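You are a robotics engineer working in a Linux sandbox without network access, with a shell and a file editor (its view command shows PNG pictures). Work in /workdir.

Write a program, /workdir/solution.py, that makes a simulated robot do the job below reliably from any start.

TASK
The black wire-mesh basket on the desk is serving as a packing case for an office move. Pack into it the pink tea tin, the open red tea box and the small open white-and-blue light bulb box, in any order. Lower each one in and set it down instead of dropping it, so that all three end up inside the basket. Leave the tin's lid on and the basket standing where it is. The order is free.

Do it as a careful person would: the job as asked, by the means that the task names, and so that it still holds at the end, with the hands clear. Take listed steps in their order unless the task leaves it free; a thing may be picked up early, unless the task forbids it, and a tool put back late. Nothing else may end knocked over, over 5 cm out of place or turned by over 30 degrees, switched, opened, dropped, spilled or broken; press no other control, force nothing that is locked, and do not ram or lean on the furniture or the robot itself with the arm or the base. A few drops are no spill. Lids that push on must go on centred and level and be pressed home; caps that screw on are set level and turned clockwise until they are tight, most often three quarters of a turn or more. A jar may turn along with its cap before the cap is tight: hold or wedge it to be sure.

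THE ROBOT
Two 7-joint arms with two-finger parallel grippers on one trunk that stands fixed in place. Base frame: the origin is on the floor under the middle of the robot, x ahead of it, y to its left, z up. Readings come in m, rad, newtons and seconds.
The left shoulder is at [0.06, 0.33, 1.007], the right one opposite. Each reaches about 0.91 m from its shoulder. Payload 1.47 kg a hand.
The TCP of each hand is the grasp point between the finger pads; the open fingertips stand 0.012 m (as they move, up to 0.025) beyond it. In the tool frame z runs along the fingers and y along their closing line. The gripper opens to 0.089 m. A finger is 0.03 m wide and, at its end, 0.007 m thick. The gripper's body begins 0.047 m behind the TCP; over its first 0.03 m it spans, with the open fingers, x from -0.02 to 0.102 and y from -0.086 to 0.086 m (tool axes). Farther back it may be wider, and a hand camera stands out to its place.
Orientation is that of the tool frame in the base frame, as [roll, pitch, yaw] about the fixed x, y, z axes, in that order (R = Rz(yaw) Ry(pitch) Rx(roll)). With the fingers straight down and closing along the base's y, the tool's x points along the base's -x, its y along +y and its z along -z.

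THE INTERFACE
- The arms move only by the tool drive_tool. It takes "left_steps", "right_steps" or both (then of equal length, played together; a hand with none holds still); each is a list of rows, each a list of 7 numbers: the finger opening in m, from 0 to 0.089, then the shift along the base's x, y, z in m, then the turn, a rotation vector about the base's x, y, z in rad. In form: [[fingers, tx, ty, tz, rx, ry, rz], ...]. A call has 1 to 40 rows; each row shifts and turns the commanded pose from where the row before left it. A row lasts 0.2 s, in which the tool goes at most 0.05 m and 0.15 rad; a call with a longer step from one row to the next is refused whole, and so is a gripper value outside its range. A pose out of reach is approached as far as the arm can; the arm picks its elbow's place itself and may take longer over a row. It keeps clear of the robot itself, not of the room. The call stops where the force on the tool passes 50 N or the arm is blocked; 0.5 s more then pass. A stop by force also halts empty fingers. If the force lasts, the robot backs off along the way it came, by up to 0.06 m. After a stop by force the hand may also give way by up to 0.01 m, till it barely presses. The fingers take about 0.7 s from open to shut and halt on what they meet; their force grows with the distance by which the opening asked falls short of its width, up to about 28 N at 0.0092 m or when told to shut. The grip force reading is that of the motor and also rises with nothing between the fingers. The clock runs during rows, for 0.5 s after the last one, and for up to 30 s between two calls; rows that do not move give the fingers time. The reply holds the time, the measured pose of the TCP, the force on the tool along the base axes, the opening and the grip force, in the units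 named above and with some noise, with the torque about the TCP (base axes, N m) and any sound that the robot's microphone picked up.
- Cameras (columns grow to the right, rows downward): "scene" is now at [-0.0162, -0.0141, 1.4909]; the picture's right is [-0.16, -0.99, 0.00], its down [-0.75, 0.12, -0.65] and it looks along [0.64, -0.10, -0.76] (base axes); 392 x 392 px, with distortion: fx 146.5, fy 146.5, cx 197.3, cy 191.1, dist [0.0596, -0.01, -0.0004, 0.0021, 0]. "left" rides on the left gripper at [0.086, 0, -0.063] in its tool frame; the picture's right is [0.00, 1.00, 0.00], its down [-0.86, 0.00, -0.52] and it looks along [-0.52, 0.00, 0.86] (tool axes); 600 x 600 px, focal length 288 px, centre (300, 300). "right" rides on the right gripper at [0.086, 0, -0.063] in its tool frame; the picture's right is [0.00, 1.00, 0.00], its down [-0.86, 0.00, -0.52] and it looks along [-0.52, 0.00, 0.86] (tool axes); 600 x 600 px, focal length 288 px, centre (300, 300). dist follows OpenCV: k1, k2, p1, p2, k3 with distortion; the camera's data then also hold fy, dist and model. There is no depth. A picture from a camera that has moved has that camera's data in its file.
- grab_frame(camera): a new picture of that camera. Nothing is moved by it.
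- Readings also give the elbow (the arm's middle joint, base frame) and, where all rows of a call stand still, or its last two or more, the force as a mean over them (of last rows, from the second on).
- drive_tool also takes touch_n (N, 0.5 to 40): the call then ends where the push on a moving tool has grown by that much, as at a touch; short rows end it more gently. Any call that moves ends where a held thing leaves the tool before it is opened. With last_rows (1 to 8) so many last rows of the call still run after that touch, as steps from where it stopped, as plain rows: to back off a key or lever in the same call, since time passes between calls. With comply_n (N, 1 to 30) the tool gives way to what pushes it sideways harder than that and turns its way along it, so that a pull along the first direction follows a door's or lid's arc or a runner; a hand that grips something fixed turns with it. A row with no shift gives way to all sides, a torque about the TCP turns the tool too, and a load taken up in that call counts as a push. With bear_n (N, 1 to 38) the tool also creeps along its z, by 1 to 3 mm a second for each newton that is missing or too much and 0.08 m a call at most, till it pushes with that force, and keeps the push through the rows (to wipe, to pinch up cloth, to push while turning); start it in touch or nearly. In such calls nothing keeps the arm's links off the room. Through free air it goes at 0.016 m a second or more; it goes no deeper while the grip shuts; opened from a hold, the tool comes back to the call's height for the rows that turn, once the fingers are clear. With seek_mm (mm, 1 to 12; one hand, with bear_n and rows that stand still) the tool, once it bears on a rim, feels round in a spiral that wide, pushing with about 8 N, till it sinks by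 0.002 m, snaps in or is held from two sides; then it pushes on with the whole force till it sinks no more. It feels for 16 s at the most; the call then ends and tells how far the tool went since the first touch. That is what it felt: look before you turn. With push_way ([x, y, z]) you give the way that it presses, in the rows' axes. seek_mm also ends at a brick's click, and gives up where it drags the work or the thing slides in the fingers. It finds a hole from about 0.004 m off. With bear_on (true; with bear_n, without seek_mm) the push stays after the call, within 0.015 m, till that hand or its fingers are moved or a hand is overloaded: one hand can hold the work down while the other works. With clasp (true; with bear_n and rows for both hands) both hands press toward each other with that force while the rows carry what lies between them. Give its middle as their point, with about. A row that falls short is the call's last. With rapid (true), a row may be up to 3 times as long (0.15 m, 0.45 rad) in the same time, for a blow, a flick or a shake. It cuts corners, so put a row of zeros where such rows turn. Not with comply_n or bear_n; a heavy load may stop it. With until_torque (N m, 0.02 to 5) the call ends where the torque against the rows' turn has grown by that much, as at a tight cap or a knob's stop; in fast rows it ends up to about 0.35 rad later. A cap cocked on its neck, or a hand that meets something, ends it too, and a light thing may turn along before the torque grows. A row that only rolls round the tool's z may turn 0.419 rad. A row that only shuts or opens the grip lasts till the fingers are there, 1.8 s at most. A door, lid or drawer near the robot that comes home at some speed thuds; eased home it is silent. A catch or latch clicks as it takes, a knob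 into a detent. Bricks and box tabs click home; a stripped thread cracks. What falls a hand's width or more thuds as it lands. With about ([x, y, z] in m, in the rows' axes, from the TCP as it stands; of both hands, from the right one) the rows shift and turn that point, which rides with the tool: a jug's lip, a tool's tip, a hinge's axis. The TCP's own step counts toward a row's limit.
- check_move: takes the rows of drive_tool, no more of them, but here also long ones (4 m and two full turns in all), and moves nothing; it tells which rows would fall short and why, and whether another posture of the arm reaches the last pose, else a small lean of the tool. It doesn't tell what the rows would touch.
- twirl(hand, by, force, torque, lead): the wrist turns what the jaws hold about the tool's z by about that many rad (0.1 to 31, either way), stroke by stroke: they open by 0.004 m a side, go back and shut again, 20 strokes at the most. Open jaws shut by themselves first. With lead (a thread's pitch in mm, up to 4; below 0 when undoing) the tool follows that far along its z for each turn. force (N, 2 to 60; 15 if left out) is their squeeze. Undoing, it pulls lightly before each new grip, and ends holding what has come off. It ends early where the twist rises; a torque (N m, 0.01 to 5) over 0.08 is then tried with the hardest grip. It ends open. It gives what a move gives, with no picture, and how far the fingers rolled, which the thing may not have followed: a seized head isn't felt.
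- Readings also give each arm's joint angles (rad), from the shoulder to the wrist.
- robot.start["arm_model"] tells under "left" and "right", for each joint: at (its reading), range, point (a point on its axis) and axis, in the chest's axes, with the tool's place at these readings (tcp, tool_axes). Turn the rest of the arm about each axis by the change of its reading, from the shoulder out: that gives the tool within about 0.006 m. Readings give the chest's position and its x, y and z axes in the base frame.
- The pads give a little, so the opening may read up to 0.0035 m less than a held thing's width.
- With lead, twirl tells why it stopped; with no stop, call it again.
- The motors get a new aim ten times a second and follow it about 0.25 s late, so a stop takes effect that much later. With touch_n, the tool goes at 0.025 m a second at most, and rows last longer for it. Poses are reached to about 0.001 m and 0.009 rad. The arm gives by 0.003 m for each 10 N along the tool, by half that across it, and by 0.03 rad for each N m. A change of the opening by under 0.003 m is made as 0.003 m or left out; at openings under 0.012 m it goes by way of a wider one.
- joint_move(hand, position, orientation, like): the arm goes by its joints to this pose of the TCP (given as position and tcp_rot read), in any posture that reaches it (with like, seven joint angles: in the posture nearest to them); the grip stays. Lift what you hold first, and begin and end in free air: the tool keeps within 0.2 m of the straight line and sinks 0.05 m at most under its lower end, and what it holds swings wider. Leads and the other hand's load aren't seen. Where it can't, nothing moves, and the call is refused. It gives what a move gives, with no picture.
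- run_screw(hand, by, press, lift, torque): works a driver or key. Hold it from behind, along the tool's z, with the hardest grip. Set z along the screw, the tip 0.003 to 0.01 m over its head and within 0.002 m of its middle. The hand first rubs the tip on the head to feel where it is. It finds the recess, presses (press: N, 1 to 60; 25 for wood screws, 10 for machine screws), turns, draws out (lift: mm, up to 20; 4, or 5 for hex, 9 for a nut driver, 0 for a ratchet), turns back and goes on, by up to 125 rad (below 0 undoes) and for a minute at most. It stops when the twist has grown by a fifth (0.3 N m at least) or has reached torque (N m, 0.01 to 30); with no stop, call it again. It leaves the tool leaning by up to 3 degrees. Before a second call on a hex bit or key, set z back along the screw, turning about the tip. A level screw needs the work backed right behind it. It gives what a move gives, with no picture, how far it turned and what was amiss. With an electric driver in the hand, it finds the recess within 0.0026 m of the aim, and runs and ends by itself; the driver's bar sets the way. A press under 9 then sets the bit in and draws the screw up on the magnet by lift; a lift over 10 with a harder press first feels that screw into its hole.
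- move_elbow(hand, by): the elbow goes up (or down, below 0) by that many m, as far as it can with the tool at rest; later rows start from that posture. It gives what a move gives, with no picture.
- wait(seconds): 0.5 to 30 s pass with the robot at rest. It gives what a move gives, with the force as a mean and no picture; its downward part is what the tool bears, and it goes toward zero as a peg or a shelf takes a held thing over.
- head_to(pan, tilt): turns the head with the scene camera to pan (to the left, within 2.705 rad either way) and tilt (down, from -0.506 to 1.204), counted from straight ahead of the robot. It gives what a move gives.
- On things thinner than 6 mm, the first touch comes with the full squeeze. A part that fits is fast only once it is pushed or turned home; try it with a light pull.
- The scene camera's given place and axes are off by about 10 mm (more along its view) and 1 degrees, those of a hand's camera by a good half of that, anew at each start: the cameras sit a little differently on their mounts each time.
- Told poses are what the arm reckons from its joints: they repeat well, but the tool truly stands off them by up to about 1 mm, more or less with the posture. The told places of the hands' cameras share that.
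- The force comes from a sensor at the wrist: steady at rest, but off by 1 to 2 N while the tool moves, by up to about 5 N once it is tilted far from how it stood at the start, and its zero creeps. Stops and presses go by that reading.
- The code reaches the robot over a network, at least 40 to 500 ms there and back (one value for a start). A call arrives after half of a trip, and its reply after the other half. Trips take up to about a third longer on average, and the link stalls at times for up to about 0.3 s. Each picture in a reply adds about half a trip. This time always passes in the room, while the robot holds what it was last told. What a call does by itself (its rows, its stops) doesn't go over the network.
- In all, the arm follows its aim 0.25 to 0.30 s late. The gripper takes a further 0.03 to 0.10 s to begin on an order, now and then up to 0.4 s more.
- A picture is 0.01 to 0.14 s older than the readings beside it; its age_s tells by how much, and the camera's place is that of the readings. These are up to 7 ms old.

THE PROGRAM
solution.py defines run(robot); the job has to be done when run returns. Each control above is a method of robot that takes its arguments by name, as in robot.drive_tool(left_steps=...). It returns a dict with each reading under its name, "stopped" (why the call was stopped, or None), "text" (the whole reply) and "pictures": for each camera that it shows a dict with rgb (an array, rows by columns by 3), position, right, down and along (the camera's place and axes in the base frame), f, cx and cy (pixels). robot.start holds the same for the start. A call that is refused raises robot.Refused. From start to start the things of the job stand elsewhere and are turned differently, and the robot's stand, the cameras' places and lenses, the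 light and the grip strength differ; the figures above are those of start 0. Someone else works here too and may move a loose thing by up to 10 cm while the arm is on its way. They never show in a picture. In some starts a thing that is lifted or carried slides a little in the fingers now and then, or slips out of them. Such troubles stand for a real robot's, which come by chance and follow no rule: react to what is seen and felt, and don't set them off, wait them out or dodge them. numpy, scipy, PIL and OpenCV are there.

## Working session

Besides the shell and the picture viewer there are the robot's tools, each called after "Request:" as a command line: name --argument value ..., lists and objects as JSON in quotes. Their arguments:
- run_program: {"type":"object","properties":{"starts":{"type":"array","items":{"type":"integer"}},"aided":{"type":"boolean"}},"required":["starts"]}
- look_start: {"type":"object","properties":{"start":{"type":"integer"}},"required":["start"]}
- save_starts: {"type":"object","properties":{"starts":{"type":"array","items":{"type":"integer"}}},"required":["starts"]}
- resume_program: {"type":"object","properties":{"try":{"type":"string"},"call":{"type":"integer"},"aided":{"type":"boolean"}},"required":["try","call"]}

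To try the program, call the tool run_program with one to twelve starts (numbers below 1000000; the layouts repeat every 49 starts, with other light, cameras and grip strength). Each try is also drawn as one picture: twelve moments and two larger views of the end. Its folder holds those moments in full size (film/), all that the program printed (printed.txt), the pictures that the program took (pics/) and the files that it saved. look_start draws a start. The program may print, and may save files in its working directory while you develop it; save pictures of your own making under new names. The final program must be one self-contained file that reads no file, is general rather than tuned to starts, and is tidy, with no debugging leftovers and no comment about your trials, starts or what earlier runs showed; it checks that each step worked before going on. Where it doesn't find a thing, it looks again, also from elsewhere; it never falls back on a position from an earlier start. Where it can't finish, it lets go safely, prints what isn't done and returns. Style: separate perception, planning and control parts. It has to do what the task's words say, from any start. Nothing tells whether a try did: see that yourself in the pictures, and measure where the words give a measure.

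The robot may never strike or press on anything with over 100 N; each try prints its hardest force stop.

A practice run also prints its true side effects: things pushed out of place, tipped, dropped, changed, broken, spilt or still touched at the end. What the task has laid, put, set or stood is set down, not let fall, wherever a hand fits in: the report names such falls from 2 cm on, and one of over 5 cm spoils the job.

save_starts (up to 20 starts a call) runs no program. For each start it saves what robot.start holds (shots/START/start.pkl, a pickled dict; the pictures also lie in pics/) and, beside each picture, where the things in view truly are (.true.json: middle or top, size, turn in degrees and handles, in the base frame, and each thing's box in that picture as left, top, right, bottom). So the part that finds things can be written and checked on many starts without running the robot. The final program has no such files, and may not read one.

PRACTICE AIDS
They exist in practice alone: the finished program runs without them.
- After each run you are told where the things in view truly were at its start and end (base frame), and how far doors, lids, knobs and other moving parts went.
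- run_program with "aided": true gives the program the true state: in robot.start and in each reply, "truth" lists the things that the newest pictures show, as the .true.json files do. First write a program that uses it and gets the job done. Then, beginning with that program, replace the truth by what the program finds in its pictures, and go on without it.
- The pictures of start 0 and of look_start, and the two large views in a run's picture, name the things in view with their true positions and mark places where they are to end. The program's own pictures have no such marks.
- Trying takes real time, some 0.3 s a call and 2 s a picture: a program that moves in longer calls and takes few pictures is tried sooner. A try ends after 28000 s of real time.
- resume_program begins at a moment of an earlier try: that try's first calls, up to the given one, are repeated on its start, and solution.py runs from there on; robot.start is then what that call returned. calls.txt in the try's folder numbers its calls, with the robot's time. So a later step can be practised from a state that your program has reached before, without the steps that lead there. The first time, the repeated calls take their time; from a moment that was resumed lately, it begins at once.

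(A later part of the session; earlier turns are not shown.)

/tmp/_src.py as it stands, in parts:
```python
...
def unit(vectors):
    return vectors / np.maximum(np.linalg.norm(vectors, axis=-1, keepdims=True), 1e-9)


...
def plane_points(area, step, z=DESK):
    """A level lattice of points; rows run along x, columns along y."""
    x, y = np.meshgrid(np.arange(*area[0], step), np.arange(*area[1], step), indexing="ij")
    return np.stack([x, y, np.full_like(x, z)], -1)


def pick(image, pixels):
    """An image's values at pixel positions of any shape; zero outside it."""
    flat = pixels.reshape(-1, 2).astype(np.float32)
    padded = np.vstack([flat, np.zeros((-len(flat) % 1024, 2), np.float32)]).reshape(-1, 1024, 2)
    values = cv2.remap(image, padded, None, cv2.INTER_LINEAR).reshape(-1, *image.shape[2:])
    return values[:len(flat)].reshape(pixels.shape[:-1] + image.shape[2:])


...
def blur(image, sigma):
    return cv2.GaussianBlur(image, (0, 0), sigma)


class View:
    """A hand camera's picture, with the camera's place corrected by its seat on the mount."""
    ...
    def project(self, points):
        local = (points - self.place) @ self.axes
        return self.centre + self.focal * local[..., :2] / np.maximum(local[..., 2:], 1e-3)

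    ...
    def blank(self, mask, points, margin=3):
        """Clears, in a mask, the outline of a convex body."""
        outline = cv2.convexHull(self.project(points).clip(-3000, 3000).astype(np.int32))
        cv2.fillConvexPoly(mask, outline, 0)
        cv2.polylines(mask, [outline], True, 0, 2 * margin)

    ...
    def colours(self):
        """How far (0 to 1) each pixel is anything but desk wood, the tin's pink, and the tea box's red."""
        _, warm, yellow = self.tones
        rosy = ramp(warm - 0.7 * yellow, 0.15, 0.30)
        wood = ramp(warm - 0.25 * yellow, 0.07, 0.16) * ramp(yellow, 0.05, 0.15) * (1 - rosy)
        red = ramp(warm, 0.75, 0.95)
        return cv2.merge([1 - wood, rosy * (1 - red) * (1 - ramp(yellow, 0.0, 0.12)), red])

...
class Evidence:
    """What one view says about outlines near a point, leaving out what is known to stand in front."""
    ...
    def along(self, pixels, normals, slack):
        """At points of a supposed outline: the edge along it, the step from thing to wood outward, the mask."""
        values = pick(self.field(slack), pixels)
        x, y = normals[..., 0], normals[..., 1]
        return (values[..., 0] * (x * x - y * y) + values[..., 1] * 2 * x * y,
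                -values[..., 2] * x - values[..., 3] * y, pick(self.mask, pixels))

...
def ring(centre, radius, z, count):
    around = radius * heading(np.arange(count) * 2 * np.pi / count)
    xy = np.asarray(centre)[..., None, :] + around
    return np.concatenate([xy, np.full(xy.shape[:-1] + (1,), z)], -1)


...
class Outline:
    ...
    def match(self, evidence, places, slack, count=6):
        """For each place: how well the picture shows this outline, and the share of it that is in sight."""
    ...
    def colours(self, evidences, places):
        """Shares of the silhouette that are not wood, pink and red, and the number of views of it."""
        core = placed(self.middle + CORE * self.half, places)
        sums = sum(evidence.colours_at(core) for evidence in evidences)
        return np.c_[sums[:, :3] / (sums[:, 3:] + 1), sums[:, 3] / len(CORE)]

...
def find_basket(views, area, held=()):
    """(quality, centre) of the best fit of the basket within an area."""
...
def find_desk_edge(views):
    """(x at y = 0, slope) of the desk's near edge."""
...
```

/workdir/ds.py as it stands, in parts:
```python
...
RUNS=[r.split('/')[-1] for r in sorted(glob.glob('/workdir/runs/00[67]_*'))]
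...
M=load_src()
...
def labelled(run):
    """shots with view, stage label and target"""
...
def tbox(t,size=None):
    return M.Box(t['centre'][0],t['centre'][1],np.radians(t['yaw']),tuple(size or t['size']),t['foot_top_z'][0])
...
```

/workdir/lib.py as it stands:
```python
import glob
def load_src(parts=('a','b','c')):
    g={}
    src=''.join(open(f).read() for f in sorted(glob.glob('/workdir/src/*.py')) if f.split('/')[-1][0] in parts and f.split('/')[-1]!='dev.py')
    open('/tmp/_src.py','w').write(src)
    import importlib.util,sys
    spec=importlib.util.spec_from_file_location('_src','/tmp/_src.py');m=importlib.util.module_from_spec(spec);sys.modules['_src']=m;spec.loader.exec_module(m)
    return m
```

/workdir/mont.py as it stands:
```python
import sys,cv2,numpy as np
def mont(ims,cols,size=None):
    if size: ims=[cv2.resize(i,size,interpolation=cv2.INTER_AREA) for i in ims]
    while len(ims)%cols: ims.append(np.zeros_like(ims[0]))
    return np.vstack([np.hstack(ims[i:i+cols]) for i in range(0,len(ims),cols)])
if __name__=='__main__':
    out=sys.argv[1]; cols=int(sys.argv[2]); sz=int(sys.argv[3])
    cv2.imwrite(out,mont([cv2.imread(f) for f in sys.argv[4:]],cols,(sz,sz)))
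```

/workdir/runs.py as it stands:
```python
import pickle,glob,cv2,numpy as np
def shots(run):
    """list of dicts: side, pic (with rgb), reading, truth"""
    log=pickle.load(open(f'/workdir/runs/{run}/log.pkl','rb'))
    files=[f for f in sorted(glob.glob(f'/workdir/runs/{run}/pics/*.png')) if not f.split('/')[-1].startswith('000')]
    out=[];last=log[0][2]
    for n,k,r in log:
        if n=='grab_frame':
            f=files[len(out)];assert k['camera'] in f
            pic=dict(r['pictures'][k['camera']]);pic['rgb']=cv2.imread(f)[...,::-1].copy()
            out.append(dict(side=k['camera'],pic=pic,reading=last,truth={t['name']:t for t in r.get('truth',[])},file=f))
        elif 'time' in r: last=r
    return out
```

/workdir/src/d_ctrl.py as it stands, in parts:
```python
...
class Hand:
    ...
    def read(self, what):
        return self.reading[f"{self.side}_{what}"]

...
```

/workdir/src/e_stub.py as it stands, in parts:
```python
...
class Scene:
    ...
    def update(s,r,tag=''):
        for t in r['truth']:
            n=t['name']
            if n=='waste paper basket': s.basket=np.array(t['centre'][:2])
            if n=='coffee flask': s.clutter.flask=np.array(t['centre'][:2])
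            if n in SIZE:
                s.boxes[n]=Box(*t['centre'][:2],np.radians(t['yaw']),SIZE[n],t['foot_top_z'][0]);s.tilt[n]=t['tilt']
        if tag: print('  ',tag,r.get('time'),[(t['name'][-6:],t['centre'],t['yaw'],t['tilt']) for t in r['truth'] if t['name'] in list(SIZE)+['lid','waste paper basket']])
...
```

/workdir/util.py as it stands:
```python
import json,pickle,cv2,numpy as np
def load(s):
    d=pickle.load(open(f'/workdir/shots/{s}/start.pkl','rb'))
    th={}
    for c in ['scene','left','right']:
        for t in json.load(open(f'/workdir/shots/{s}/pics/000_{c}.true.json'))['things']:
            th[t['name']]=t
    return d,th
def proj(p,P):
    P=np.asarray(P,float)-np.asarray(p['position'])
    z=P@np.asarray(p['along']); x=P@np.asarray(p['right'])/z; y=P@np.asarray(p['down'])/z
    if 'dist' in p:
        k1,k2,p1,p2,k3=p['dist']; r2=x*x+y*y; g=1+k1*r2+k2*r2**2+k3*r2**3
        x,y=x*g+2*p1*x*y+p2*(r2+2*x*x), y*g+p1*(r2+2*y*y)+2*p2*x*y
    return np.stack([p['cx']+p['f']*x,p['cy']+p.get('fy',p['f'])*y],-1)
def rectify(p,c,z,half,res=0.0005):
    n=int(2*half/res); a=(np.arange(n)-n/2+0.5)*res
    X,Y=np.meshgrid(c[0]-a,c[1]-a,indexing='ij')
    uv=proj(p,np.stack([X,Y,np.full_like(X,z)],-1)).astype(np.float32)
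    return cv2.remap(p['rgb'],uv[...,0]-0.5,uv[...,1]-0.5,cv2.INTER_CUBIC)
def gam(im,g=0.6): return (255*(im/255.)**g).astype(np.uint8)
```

```bash
cd /workdir; cat > tring.py <<'E'
from ds import *
rs=np.arange(0.096,0.140,0.001);zs=np.r_[np.arange(0.744,0.79,0.003),np.arange(1.02,1.052,0.002)]
A=np.zeros((len(zs),len(rs)));W=A.copy()
for r in RUNS[::2]:
    S=labelled(r)
    for s in S:
        if 'waste paper basket' not in s['truth'] or s['stage']=='held':continue
        bk=np.array(s['truth']['waste paper basket']['centre'][:2]);v=s['view']
        if v.place[2]<1.15: continue
        ev=M.Evidence(v,np.r_[bk,0.9])
        for i,z in enumerate(zs):
            P=np.stack([M.ring(bk,x,z,96) for x in rs]);uv=v.project(P);nn=M.unit((np.roll(uv,1,-2)-np.roll(uv,-1,-2))[...,::-1]*[1,-1])
            e,_,m=ev.along(uv,nn,0.0003);A[i]+=e.sum(1);W[i]+=m.sum(1)
A/=W
print('     ',' '.join(f'{x*1000:3.0f}' for x in rs))
for z,a in zip(zs,A):print(f'{z:.3f}',' '.join(f'{x*100:3.0f}' for x in a))
print(S[1]['truth'].get('waste paper basket'))
E
python3 tring.py
```

```text
       96  97  98  99 100 101 102 103 104 105 106 107 108 109 110 111 112 113 114 115 116 117 118 119 120 121 122 123 124 125 126 127 128 129 130 131 132 133 134 135 136 137 138 139 140
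0.744  18  20  22  24  27  30  34  41  48  55  60  63  64  65  65  66  66  66  65  63  60  58  54  51  46  41  37  32  28  24  21  19  17  15  14  13  13  12  12  11  11  10   9   9   8
0.747  18  20  22  24  27  31  38  46  54  62  66  67  67  67  67  67  66  66  64  62  59  56  53  49  45  40  35  31  27  23  20  18  16  15  13  13  12  11  11  10  10   9   8   8   7
0.750  18  20  22  25  28  34  42  51  61  68  71  71  70  68  67  66  66  64  63  61  58  56  52  48  43  39  34  30  26  22  19  17  15  14  13  12  11  10  10   9   9   8   8   7   6
0.753  18  20  22  25  30  38  48  59  68  73  74  72  70  68  67  66  65  64  62  60  58  55  51  47  42  37  33  28  25  21  19  16  15  13  12  11  10  10   9   8   8   7   6   6   6
0.756  18  20  23  28  35  45  56  65  72  74  72  70  68  68  67  66  66  64  63  60  58  54  50  45  40  35  31  27  24  21  18  16  14  12  11  10  10   9   8   7   7   6   6   5   5
0.759  18  21  26  33  42  52  62  69  72  71  68  66  67  68  69  69  68  66  64  61  57  52  47  42  37  33  28  25  22  19  17  15  13  12  11  10   9   8   7   6   6   5   5   5   4
0.762  19  23  30  38  47  57  65  69  69  67  65  65  67  70  71  72  71  68  65  61  56  50  44  39  34  30  26  23  20  18  16  14  13  11  10   9   8   7   6   6   5   5   4   4   4
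0.765  21  26  33  41  50  59  65  67  66  64  64  67  70  73  74  74  73  70  65  60  53  47  41  35  31  26  23  20  18  16  14  13  12  11  10   9   8   7   6   5   5   4   4   4   3
0.768  23  28  34  42  50  58  62  63  63  63  67  71  75  77  77  77  74  70  64  57  50  43  37  31  27  23  20  17  15  14  13  12  11  10  10   9   8   7   6   6   5   5   4   4   3
0.771  24  29  35  42  49  54  58  59  61  65  72  77  81  81  81  79  74  68  60  52  44  37  32  27  23  20  17  15  14  12  12  11  11  10  10   9   9   8   7   6   5   5   4   4   3
0.774  25  30  36  42  47  51  53  56  61  69  77  83  86  86  83  79  73  64  55  46  38  31  26  22  19  17  15  14  13  12  12  11  11  11  10  10   9   8   7   6   6   5   4   4   3
0.777  27  31  36  41  45  48  52  57  65  73  80  85  87  87  85  79  70  59  48  39  31  25  21  19  16  15  14  13  13  12  12  12  11  11  10   9   9   8   7   6   6   5   4   4   4
0.780  29  33  37  41  45  48  54  60  68  75  80  84  86  86  83  76  65  53  41  32  25  21  18  16  15  14  13  13  13  13  12  12  12  11  10  10   9   8   7   6   6   5   5   4   4
0.783  31  35  40  44  48  52  57  63  69  75  79  81  83  82  77  68  57  45  35  28  23  19  17  16  15  14  13  13  13  12  12  12  12  11  10  10   9   8   7   7   6   6   5   5   5
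0.786  34  39  43  47  51  55  60  64  69  73  76  78  77  74  67  58  48  39  32  27  23  20  18  16  14  13  13  13  12  12  12  12  12  11  11  10   9   8   8   7   7   6   6   5   5
0.789  38  43  47  51  54  58  62  65  68  70  71  71  69  64  57  48  40  34  29  26  23  21  19  17  15  14  13  13  12  12  12  11  11  11  10  10   9   9   8   8   7   7   6   6   5
1.020  -0  -0  -0  -0   0   1   1   1   1   1   2   2   3   3   4   5   5   6   7   8   8   9  10  12  14  16  20  26  34  45  54  58  55  51  47  46  46  47  47  47  46  47  47  46  42
1.022  -0  -0  -0  -0  -0   0   0   0   0   1   1   1   2   2   3   4   5   5   6   7   8   9  10  12  14  18  25  36  49  60  63  60  53  49  47  47  48  49  48  49  49  49  47  43  38
1.024   0  -0  -0  -0  -0  -0  -0  -1  -1  -0   0   0   1   1   2   3   4   5   5   6   8   9  10  13  16  24  37  52  63  67  63  55  50  49  50  51  52  52  52  52  52  49  44  38  31
1.026  -0  -0  -0  -1  -1  -1  -1  -1  -1  -1  -1  -0   0   1   1   2   3   3   4   5   7   9  11  16  25  38  53  65  67  63  55  50  51  54  56  57  56  55  55  54  51  45  38  31  24
1.028  -1  -0  -1  -1  -1  -0  -1  -1  -1  -2  -1  -1  -1  -0   0   1   1   2   3   4   6  10  15  25  40  55  66  66  61  53  49  50  57  62  65  63  61  59  57  53  46  37  30  22  17
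1.030  -0  -1  -1  -1  -1  -1  -1  -2  -2  -2  -1  -1  -1  -1  -1  -0   0   1   2   5   8  15  25  39  54  64  65  59  52  47  49  57  65  70  70  69  67  63  57  47  37  28  20  15  10
1.032  -0  -1  -1  -1  -1  -1  -1  -1  -1  -1  -1  -1  -1  -1  -1  -1  -0   1   4   8  15  24  36  49  59  61  56  50  48  51  59  68  72  73  74  73  70  63  51  38  27  18  12   7   4
1.034  -1  -1  -1  -1  -1  -1  -1  -2  -1  -1  -1  -1  -1  -1  -1   0   2   4   9  15  22  32  42  51  54  51  48  48  53  62  71  75  75  75  76  75  68  56  40  27  17  10   5   2   0
1.036  -1  -1  -2  -1  -1  -1  -1  -1  -1  -1  -1  -1  -0  -0   1   3   6  10  15  21  29  36  42  45  44  44  48  57  68  74  76  75  76  78  78  72  58  42  27  16   9   4   1   0  -1
1.038  -1  -2  -2  -2  -2  -1  -1  -1  -1  -1  -0   0   1   3   5   8  12  16  21  27  32  35  36  36  38  46  59  72  77  78  75  75  79  80  74  60  42  27  16   9   5   2   1   0  -0
1.040  -1  -1  -2  -2  -2  -1  -1  -1  -0   0   1   2   4   7  10  14  18  21  26  29  31  32  32  35  43  57  70  77  78  76  75  78  79  72  59  43  28  17  11   7   5   3   2   1   0
1.042  -2  -1  -1  -1  -1  -1  -0   1   1   1   3   5   8  11  15  18  21  24  26  29  31  32  36  44  54  64  71  74  74  75  77  76  68  54  41  29  20  13  10   7   6   4   3   2   1
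1.044  -1  -1  -1  -1  -0   0   1   2   2   4   6   9  13  16  18  20  22  25  28  31  35  39  45  53  61  67  69  70  71  73  71  63  50  38  29  21  16  13  10   8   7   5   4   3   1
1.046  -1  -1  -0   1   1   1   2   3   4   7  11  14  16  17  19  21  24  28  33  37  40  45  52  59  64  66  66  66  66  63  56  46  36  28  21  17  14  13  11   9   8   6   5   4   3
1.048   0   1   1   1   2   2   4   6   8  11  14  16  17  18  20  24  29  34  39  42  46  52  57  62  63  62  62  60  55  48  40  32  26  21  18  15  14  12  11  10   9   7   6   5   4
1.050   1   2   2   2   3   5   7  10  12  14  16  17  18  20  25  31  36  40  42  45  51  56  59  61  60  58  54  49  42  35  29  24  20  17  15  14  12  12  11  10   9   8   7   6   4
1.052   2   3   3   5   6   9  12  14  15  16  16  17  20  26  32  37  41  42  45  49  54  57  58  57  54  50  44  38  31  26  22  18  16  15  13  12  12  11  11  10  10   9   8   7   5
{'name': 'waste paper basket', 'centre': [0.634, -0.075, 0.895], 'size': [0.26, 0.26, 0.29], 'yaw': 82.0, 'tilt': 0, 'foot_top_z': [0.75, 1.04]}
```

```bash
cd /workdir; sed -i 's/^BASKET_RINGS = .*/BASKET_RINGS = ((0.129, BASKET_RIM - 0.002, 0.3), (0.124, BASKET_RIM - 0.002, 0.3), (0.1085, DESK + 0.027, 0.4))/' src/b3_find.py
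python3 - <<'E'
import re,glob
for f in sorted(glob.glob('/workdir/runs/00[67]*/dev.txt')):
    out=[];cur=None
    for l in open(f):
        m=re.match(r'(tea box|light bulb box|tea tin) attempt',l)
        if m: cur=m.group(1);first=True
        m=re.match(r'\s+(closed|lifted|over|down) [\d.]+ gap ([\d.]+).*rel \[(.*?)\] (\d+) lean (\d+)',l)
        if m and cur!='tea tin':
            z=[float(x) for x in m.group(3).split()]
            if m.group(1)=='closed': z0=z;out.append('| '+cur[-8:-4])
            else: out.append(f"{(z[2]-z0[2])*1000:.0f}"+(f"(x{(z[0]-z0[0])*1000:.0f} t{m.group(4)} g{m.group(2)})" if m.group(1)=='down' else ''))
        if 'LOST' in l: out.append('LOST')
    print(f.split('/')[-2],' '.join(out))
E
python3 - <<'E'
import sys;sys.path.insert(0,'/workdir')
from util import load
import numpy as np
for s in (1,2,3,4,35,15,6): 
    d,t=load(s);print(s,[(k,t[k]['centre']) for k in t if k in('laptop','coffee flask','mouse mat','mug','notebook')])
print(sorted(t))
E
```

```text
006_start1 | bulb 10 10 10(x1 t2 g0.0557) | tea 0 5 5(x-1 t1 g0.0644) | tea 3 6 14(x0 t3 g0.0596)
006_start10 | tea LOST | tea -0 6 5(x-1 t2 g0.0645)
006_start2 | bulb -0 1 0(x0 t0 g0.0605) | tea LOST | tea 0 0 0(x-0 t0 g0.0644)
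006_start26 | bulb 1 -0 14(x1 t3 g0.0542) | tea 6 6 8(x-1 t3 g0.0644)
006_start3 | bulb -0 -1 0(x1 t0 g0.0601) | tea -0 -0 0(x1 t1 g0.0644)
006_start4 | bulb -0 5 5(x1 t2 g0.0609) | bulb 3 9 9(x0 t2 g0.0568) | tea 0 5 5(x1 t2 g0.0644)
007_start11 | bulb -1 0 0(x-0 t0 g0.0597) | tea LOST | tea -1 -0 4(x2 t1 g0.0645)
007_start12 LOST | bulb 7 9 16(x1 t4 g0.0556) | tea 13 15 13(x2 t0 g0.0645) | tea 4 4 3(x0 t1 g0.0645)
007_start13 | bulb -0 -0 0(x-1 t1 g0.0599) | tea -1 4 8(x0 t3 g0.0644)
007_start14 | tea 6 7 12(x-1 t2 g0.0638)
007_start15 | bulb -0 -0 -0(x1 t0 g0.06) | bulb -0 -0 0(x-1 t1 g0.0595) | tea -0 0 0(x-0 t0 g0.0643)
007_start35 | bulb -1 1 0(x-0 t0 g0.0608) | tea -0 1 -0(x-1 t0 g0.0648)
007_start39 | bulb 0 -0 -0(x-1 t0 g0.0608) | tea -0 -0 -0(x0 t0 g0.0645)
007_start5 | bulb -1 5 10(x1 t3 g0.0542) | tea -1 3 5(x-2 t1 g0.0645)
007_start6 | bulb -1 1 0(x0 t0 g0.0603)
007_start7 | bulb -1 0 -0(x1 t0 g0.0607) | tea -0 0 -0(x0 t1 g0.0648)
007_start8 | bulb 8 13 14(x2 t3 g0.0556) | bulb 5 5 5(x0 t2 g0.0605) | tea 6 6 6(x0 t3 g0.0644)
007_start9 | bulb -0 0 0(x-0 t1 g0.0603) | tea -0 -1 -1(x0 t1 g0.0644)
1 []
2 []
3 []
4 []
35 []
15 []
6 []
['light bulb box', 'tea box', 'tea tin', 'waste paper basket']
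```

```bash
cd /workdir; cat > src/b4_scene.py <<'E'


class Clutter:
    """How high the rest of the desk's things stand: all space through which no view saw wood."""
    AREA, STEP = ((0.30, 0.98), (-0.95, 0.95)), 0.01

    def __init__(self, views, basket, boxes):
        self.edge = find_desk_edge(views)
        levels = np.arange(DESK, BASKET_RIM, 0.02)
        points = np.stack([plane_points(self.AREA, self.STEP, z) for z in levels])
        wood, covered = np.zeros(points.shape[:-1]), np.zeros(points.shape[:-1])
        for view in views:
            mask = Evidence(view, np.r_[basket, DESK], basket=basket).mask
            view.blank(mask, ring(basket, FOOT_RADIUS + 0.012, DESK + 0.015, 24))
            for box in boxes:
                view.blank(mask, box.points(CORNERS))
            pixels = view.project(points)
            landing = view.place + (points - view.place) * (view.place[2] - DESK) / (view.place[2] - points[..., 2:])
            telling = pick(mask, pixels) * (self.inland(landing) > 0.01)
            solid = pick(blur(view.colours[..., 0], 1.5), pixels)
            wood, covered = wood + telling * (solid < 0.6), covered + telling
        taken = np.cumprod((wood == 0) & (covered > 0), axis=0)
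        self.height = DESK + 0.02 * taken.sum(0)
        self.margin = self.STEP * ndimage.distance_transform_edt(taken[0] == 0)

    def inland(self, points):
        """How far points lie beyond the desk's near edge."""
        return points[..., 0] - self.edge[0] - self.edge[1] * points[..., 1]

    def lookup(self, table, points):
        cells = [(points[..., i] - self.AREA[i][0]) / self.STEP for i in (0, 1)]
        return ndimage.map_coordinates(table, cells, order=1, mode="nearest")

    def dip(self, points):
        """How deep points lie under the top of the clutter."""
        return np.maximum(self.lookup(self.height, points) + 0.01 - points[..., 2], 0)

    def bare_round(self, spots):
        """Radius of the bare desk round each spot."""
        return self.lookup(self.margin, spots)
E
cat > tclut.py <<'E'
from ds import *
import time
ims=[]
for r in ['007_start35','007_start14','007_start15','006_start4','007_start6','007_start11']:
    S=labelled(r);T={}
    for s in S[:8]:T.update(s['truth'])
    V=[s['view'] for s in S[:8]];q,bk=M.find_basket(V,M.WORK_AREA);print(q,(bk-T['waste paper basket']['centre'][:2])*1000)
    B=[tbox(T[n],M.SIZE[n]) for n in M.SIZE];t=time.time();c=M.Clutter(V,bk,B);print(time.time()-t)
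    im=cv2.applyColorMap(((c.height-0.75)/0.3*255).astype(np.uint8),cv2.COLORMAP_TURBO);im=cv2.resize(im,None,fx=5,fy=5,interpolation=cv2.INTER_NEAREST)
    px=lambda p:(int((p[1]+0.95)*500+2),int((p[0]-0.3)*500+2))
    cv2.circle(im,px(bk),65,(255,255,255));cv2.line(im,px([c.edge[0],-1]),px([c.edge[0],1]),(0,255,255))
    for b in B: cv2.polylines(im,[np.array([px(p) for p in b.points(M.CORNERS[[0,2,6,4]])])],True,(255,255,255))
    ims.append(im[::-1,::-1].copy())
cv2.imwrite('viz/a.png',mont(ims,2))
E
python3 tclut.py
```

```text
0.832309683876933 [ 0.5 -1. ]
0.44737672805786133
0.8404494936449332 [ 2.22044605e-13 -5.00000000e-01]
0.5251197814941406
0.7892582062965776 [-0.5 -0.5]
0.44705629348754883
0.8374933793918947 [1.00000000e+00 6.10622664e-13]
0.480579137802124
0.8585575048653692 [2.  1.5]
0.4603598117828369
0.7851025042089425 [1.50000000e+00 6.66133815e-13]
0.4617600440979004
```

View /workdir/viz/a.png

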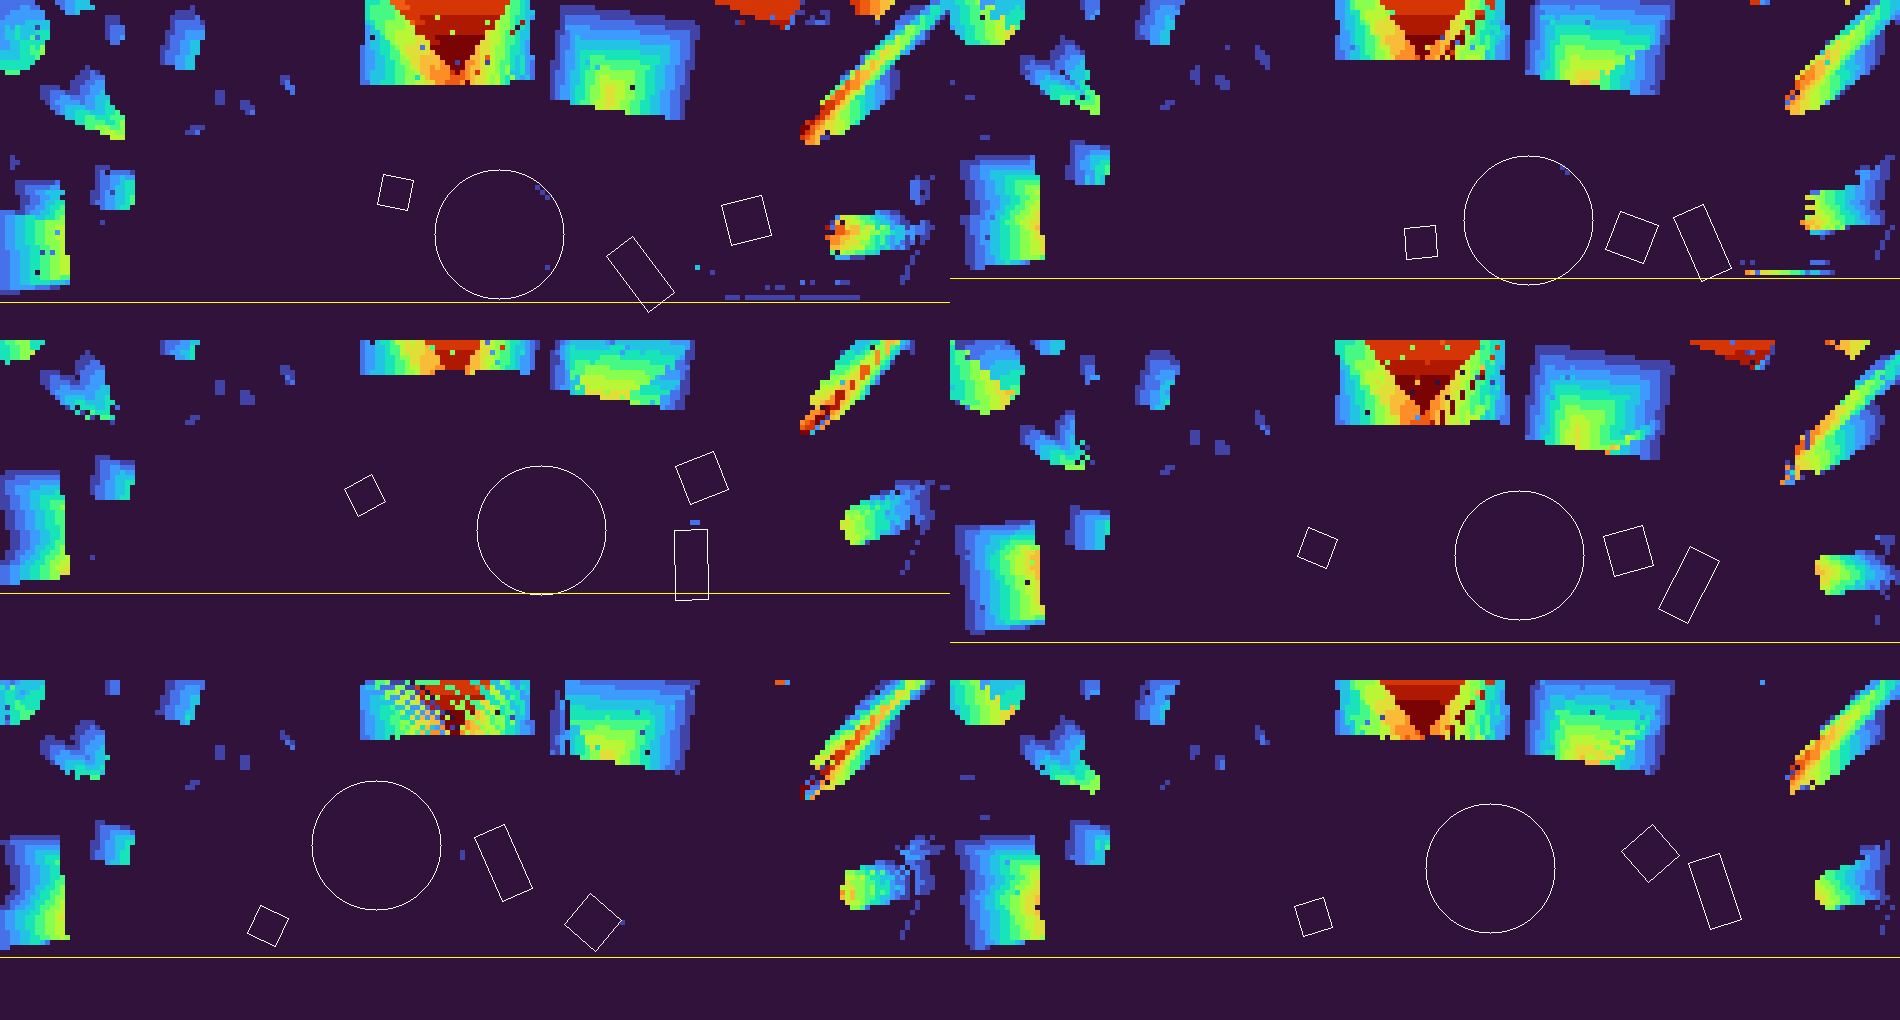

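```bash
cd /workdir; python3 - <<'E'
s=open('src/b4_scene.py').read()
s=s.replace("self.height = DESK + 0.02 * taken.sum(0)","self.height = DESK + 0.02 * ndimage.median_filter(taken.sum(0), 3)")
open('src/b4_scene.py','w').write(s)
E
python3 - <<'E'
from ds import *
from util import load
L={}
for s in range(40):
    d,t=load(s);e=M.find_desk_edge([M.View(d['pictures'][k]) for k in M.SIDES])
    edge=min((0.32,0.37,0.42,0.47,0.52),key=lambda x:abs(x-e[0]))
    L[s]=dict(edge=edge,basket=np.array(t['waste paper basket']['centre'][:2]),boxes={n:(*t[n]['centre'][:2],np.radians(t[n]['yaw'])) for n in M.SIZE})
    print(s,np.round(e,3),edge,L[s]['basket'],[t[n]['centre'][:2] for n in M.SIZE])
pickle.dump(L,open('layouts.pkl','wb'))
for r in RUNS:
    S=labelled(r);last={}
    for s in S:
        for n in M.SIZE:
            if n in s['truth']:
                p=np.array(s['truth'][n]['centre']);y=s['truth'][n]['yaw']
                if n in last and s['stage'] in('hover','pre','grasp') and s['target']==n and 0.01<np.linalg.norm(p-last[n][0])<0.11: print(r,n,s['stage'],np.round(p-last[n][0],3),y-last[n][1],'tcp-to-old',np.round(s['tcp']-last[n][0],3))
                last[n]=p,y
E
```

```text
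0 [0.364 0.006] 0.37 [ 0.534 -0.084] [[0.581, -0.492], [0.468, 0.305], [0.425, -0.493]]
1 [ 0.412 -0.006] 0.42 [0.553 0.233] [[0.687, -0.078], [0.514, 0.538], [0.542, -0.279]]
2 [0.463 0.012] 0.47 [ 0.642 -0.129] [[0.694, -0.38], [0.552, 0.118], [0.553, -0.465]]
3 [ 0.373 -0.018] 0.37 [0.571 0.043] [[0.6, -0.397], [0.484, 0.359], [0.455, -0.318]]
4 [ 0.37  -0.006] 0.37 [ 0.543 -0.193] [[0.554, -0.411], [0.56, 0.211], [0.486, -0.532]]
5 [0.415 0.   ] 0.42 [0.57  0.067] [[0.615, -0.495], [0.54, 0.384], [0.482, -0.354]]
6 [0.409 0.   ] 0.42 [0.643 0.191] [[0.491, -0.24], [0.484, 0.41], [0.61, -0.061]]
7 [0.415 0.006] 0.42 [0.597 0.169] [[0.644, -0.253], [0.496, 0.542], [0.484, -0.371]]
8 [ 0.409 -0.006] 0.42 [ 0.634 -0.075] [[0.58, -0.305], [0.576, 0.253], [0.533, -0.509]]
9 [0.412 0.   ] 0.42 [0.537 0.032] [[0.662, -0.269], [0.554, 0.413], [0.488, -0.38]]
10 [0.418 0.012] 0.42 [0.688 0.162] [[0.689, -0.203], [0.477, 0.234], [0.517, -0.193]]
11 [0.412 0.006] 0.42 [ 0.598 -0.136] [[0.629, -0.455], [0.502, 0.219], [0.553, -0.584]]
12 [0.421 0.012] 0.42 [ 0.561 -0.092] [[0.682, -0.334], [0.624, 0.344], [0.499, -0.433]]
13 [ 0.412 -0.006] 0.42 [ 0.572 -0.05 ] [[0.479, -0.37], [0.53, 0.231], [0.529, -0.584]]
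14 [0.412 0.018] 0.42 [ 0.534 -0.21 ] [[0.501, -0.418], [0.491, 0.004], [0.49, -0.559]]
15 [0.466 0.006] 0.47 [ 0.596 -0.137] [[0.7, -0.458], [0.665, 0.216], [0.526, -0.437]]
16 [0.415 0.006] 0.42 [0.558 0.254] [[0.632, -0.155], [0.58, 0.52], [0.524, -0.26]]
17 [0.418 0.012] 0.42 [ 0.599 -0.092] [[0.614, -0.326], [0.531, 0.235], [0.652, -0.489]]
18 [0.424 0.   ] 0.42 [ 0.546 -0.084] [[0.675, -0.31], [0.449, 0.182], [0.549, -0.35]]
19 [ 0.412 -0.006] 0.42 [0.565 0.277] [[0.649, -0.153], [0.469, 0.556], [0.499, -0.218]]
20 [0.409 0.006] 0.42 [0.632 0.052] [[0.567, -0.231], [0.606, 0.37], [0.516, -0.358]]
21 [0.46  0.018] 0.47 [ 0.635 -0.094] [[0.671, -0.327], [0.564, 0.201], [0.587, -0.454]]
22 [ 0.364 -0.006] 0.37 [0.589 0.12 ] [[0.614, -0.124], [0.407, 0.353], [0.453, -0.184]]
23 [ 0.472 -0.042] 0.47 [0.625 0.173] [[0.691, -0.125], [0.555, 0.363], [0.673, -0.312]]
24 [0.364 0.006] 0.37 [0.552 0.002] [[0.571, -0.47], [0.519, 0.414], [0.608, -0.309]]
25 [ 0.361 -0.006] 0.37 [0.576 0.096] [[0.635, -0.215], [0.592, 0.4], [0.511, -0.404]]
26 [0.412 0.006] 0.42 [ 0.633 -0.16 ] [[0.643, -0.524], [0.514, 0.026], [0.501, -0.488]]
27 [0.418 0.   ] 0.42 [0.665 0.108] [[0.621, -0.329], [0.463, 0.284], [0.606, -0.19]]
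28 [ 0.373 -0.018] 0.37 [0.567 0.018] [[0.635, -0.424], [0.456, 0.3], [0.467, -0.359]]
29 [0.415 0.006] 0.42 [ 0.617 -0.09 ] [[0.568, -0.528], [0.517, 0.245], [0.475, -0.364]]
30 [0.415 0.006] 0.42 [0.667 0.128] [[0.682, -0.384], [0.612, 0.341], [0.509, -0.353]]
31 [ 0.355 -0.012] 0.37 [0.517 0.047] [[0.564, -0.279], [0.435, 0.466], [0.429, -0.211]]
32 [0.367 0.   ] 0.37 [0.504 0.168] [[0.588, -0.142], [0.636, 0.521], [0.426, -0.025]]
33 [0.361 0.   ] 0.37 [0.605 0.05 ] [[0.587, -0.337], [0.573, 0.435], [0.428, -0.333]]
34 [0.37 0.  ] 0.37 [0.582 0.353] [[0.584, 0.023], [0.583, 0.581], [0.5, -0.191]]
35 [0.364 0.   ] 0.37 [ 0.506 -0.052] [[0.535, -0.547], [0.591, 0.155], [0.427, -0.335]]
36 [0.409 0.   ] 0.42 [0.648 0.075] [[0.669, -0.136], [0.486, 0.384], [0.522, -0.264]]
37 [ 0.37  -0.006] 0.37 [0.55  0.099] [[0.511, -0.396], [0.56, 0.331], [0.493, -0.216]]
38 [ 0.463 -0.012] 0.47 [0.586 0.018] [[0.539, -0.416], [0.544, 0.227], [0.68, -0.219]]
39 [ 0.475 -0.012] 0.47 [ 0.59  -0.217] [[0.626, -0.485], [0.534, 0.207], [0.519, -0.495]]
006_start10 light bulb box pre [0.062 0.034 0.   ] 0.0 tcp-to-old [0.002 0.009 0.094]
006_start4 light bulb box pre [0.078 0.027 0.   ] 2.0 tcp-to-old [0.004 0.01  0.095]
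007_start14 light bulb box pre [-0.009 -0.058  0.   ] -1.0 tcp-to-old [-0.001  0.01   0.093]
007_start15 light bulb box pre [-0.034 -0.031  0.   ] 2.0 tcp-to-old [ 0.005 -0.009  0.094]
007_start15 light bulb box hover [-0.033 -0.031  0.   ] -1.0 tcp-to-old [0.009 0.005 0.169]
007_start39 tea box pre [ 0.025 -0.06   0.   ] 0.0 tcp-to-old [-0.002 -0.01   0.074]
007_start5 light bulb box pre [0.058 0.013 0.   ] -1.0 tcp-to-old [ 0.009 -0.002  0.094]
007_start6 tea box pre [-0.011  0.064  0.   ] 2.0 tcp-to-old [0.01  0.005 0.074]
```

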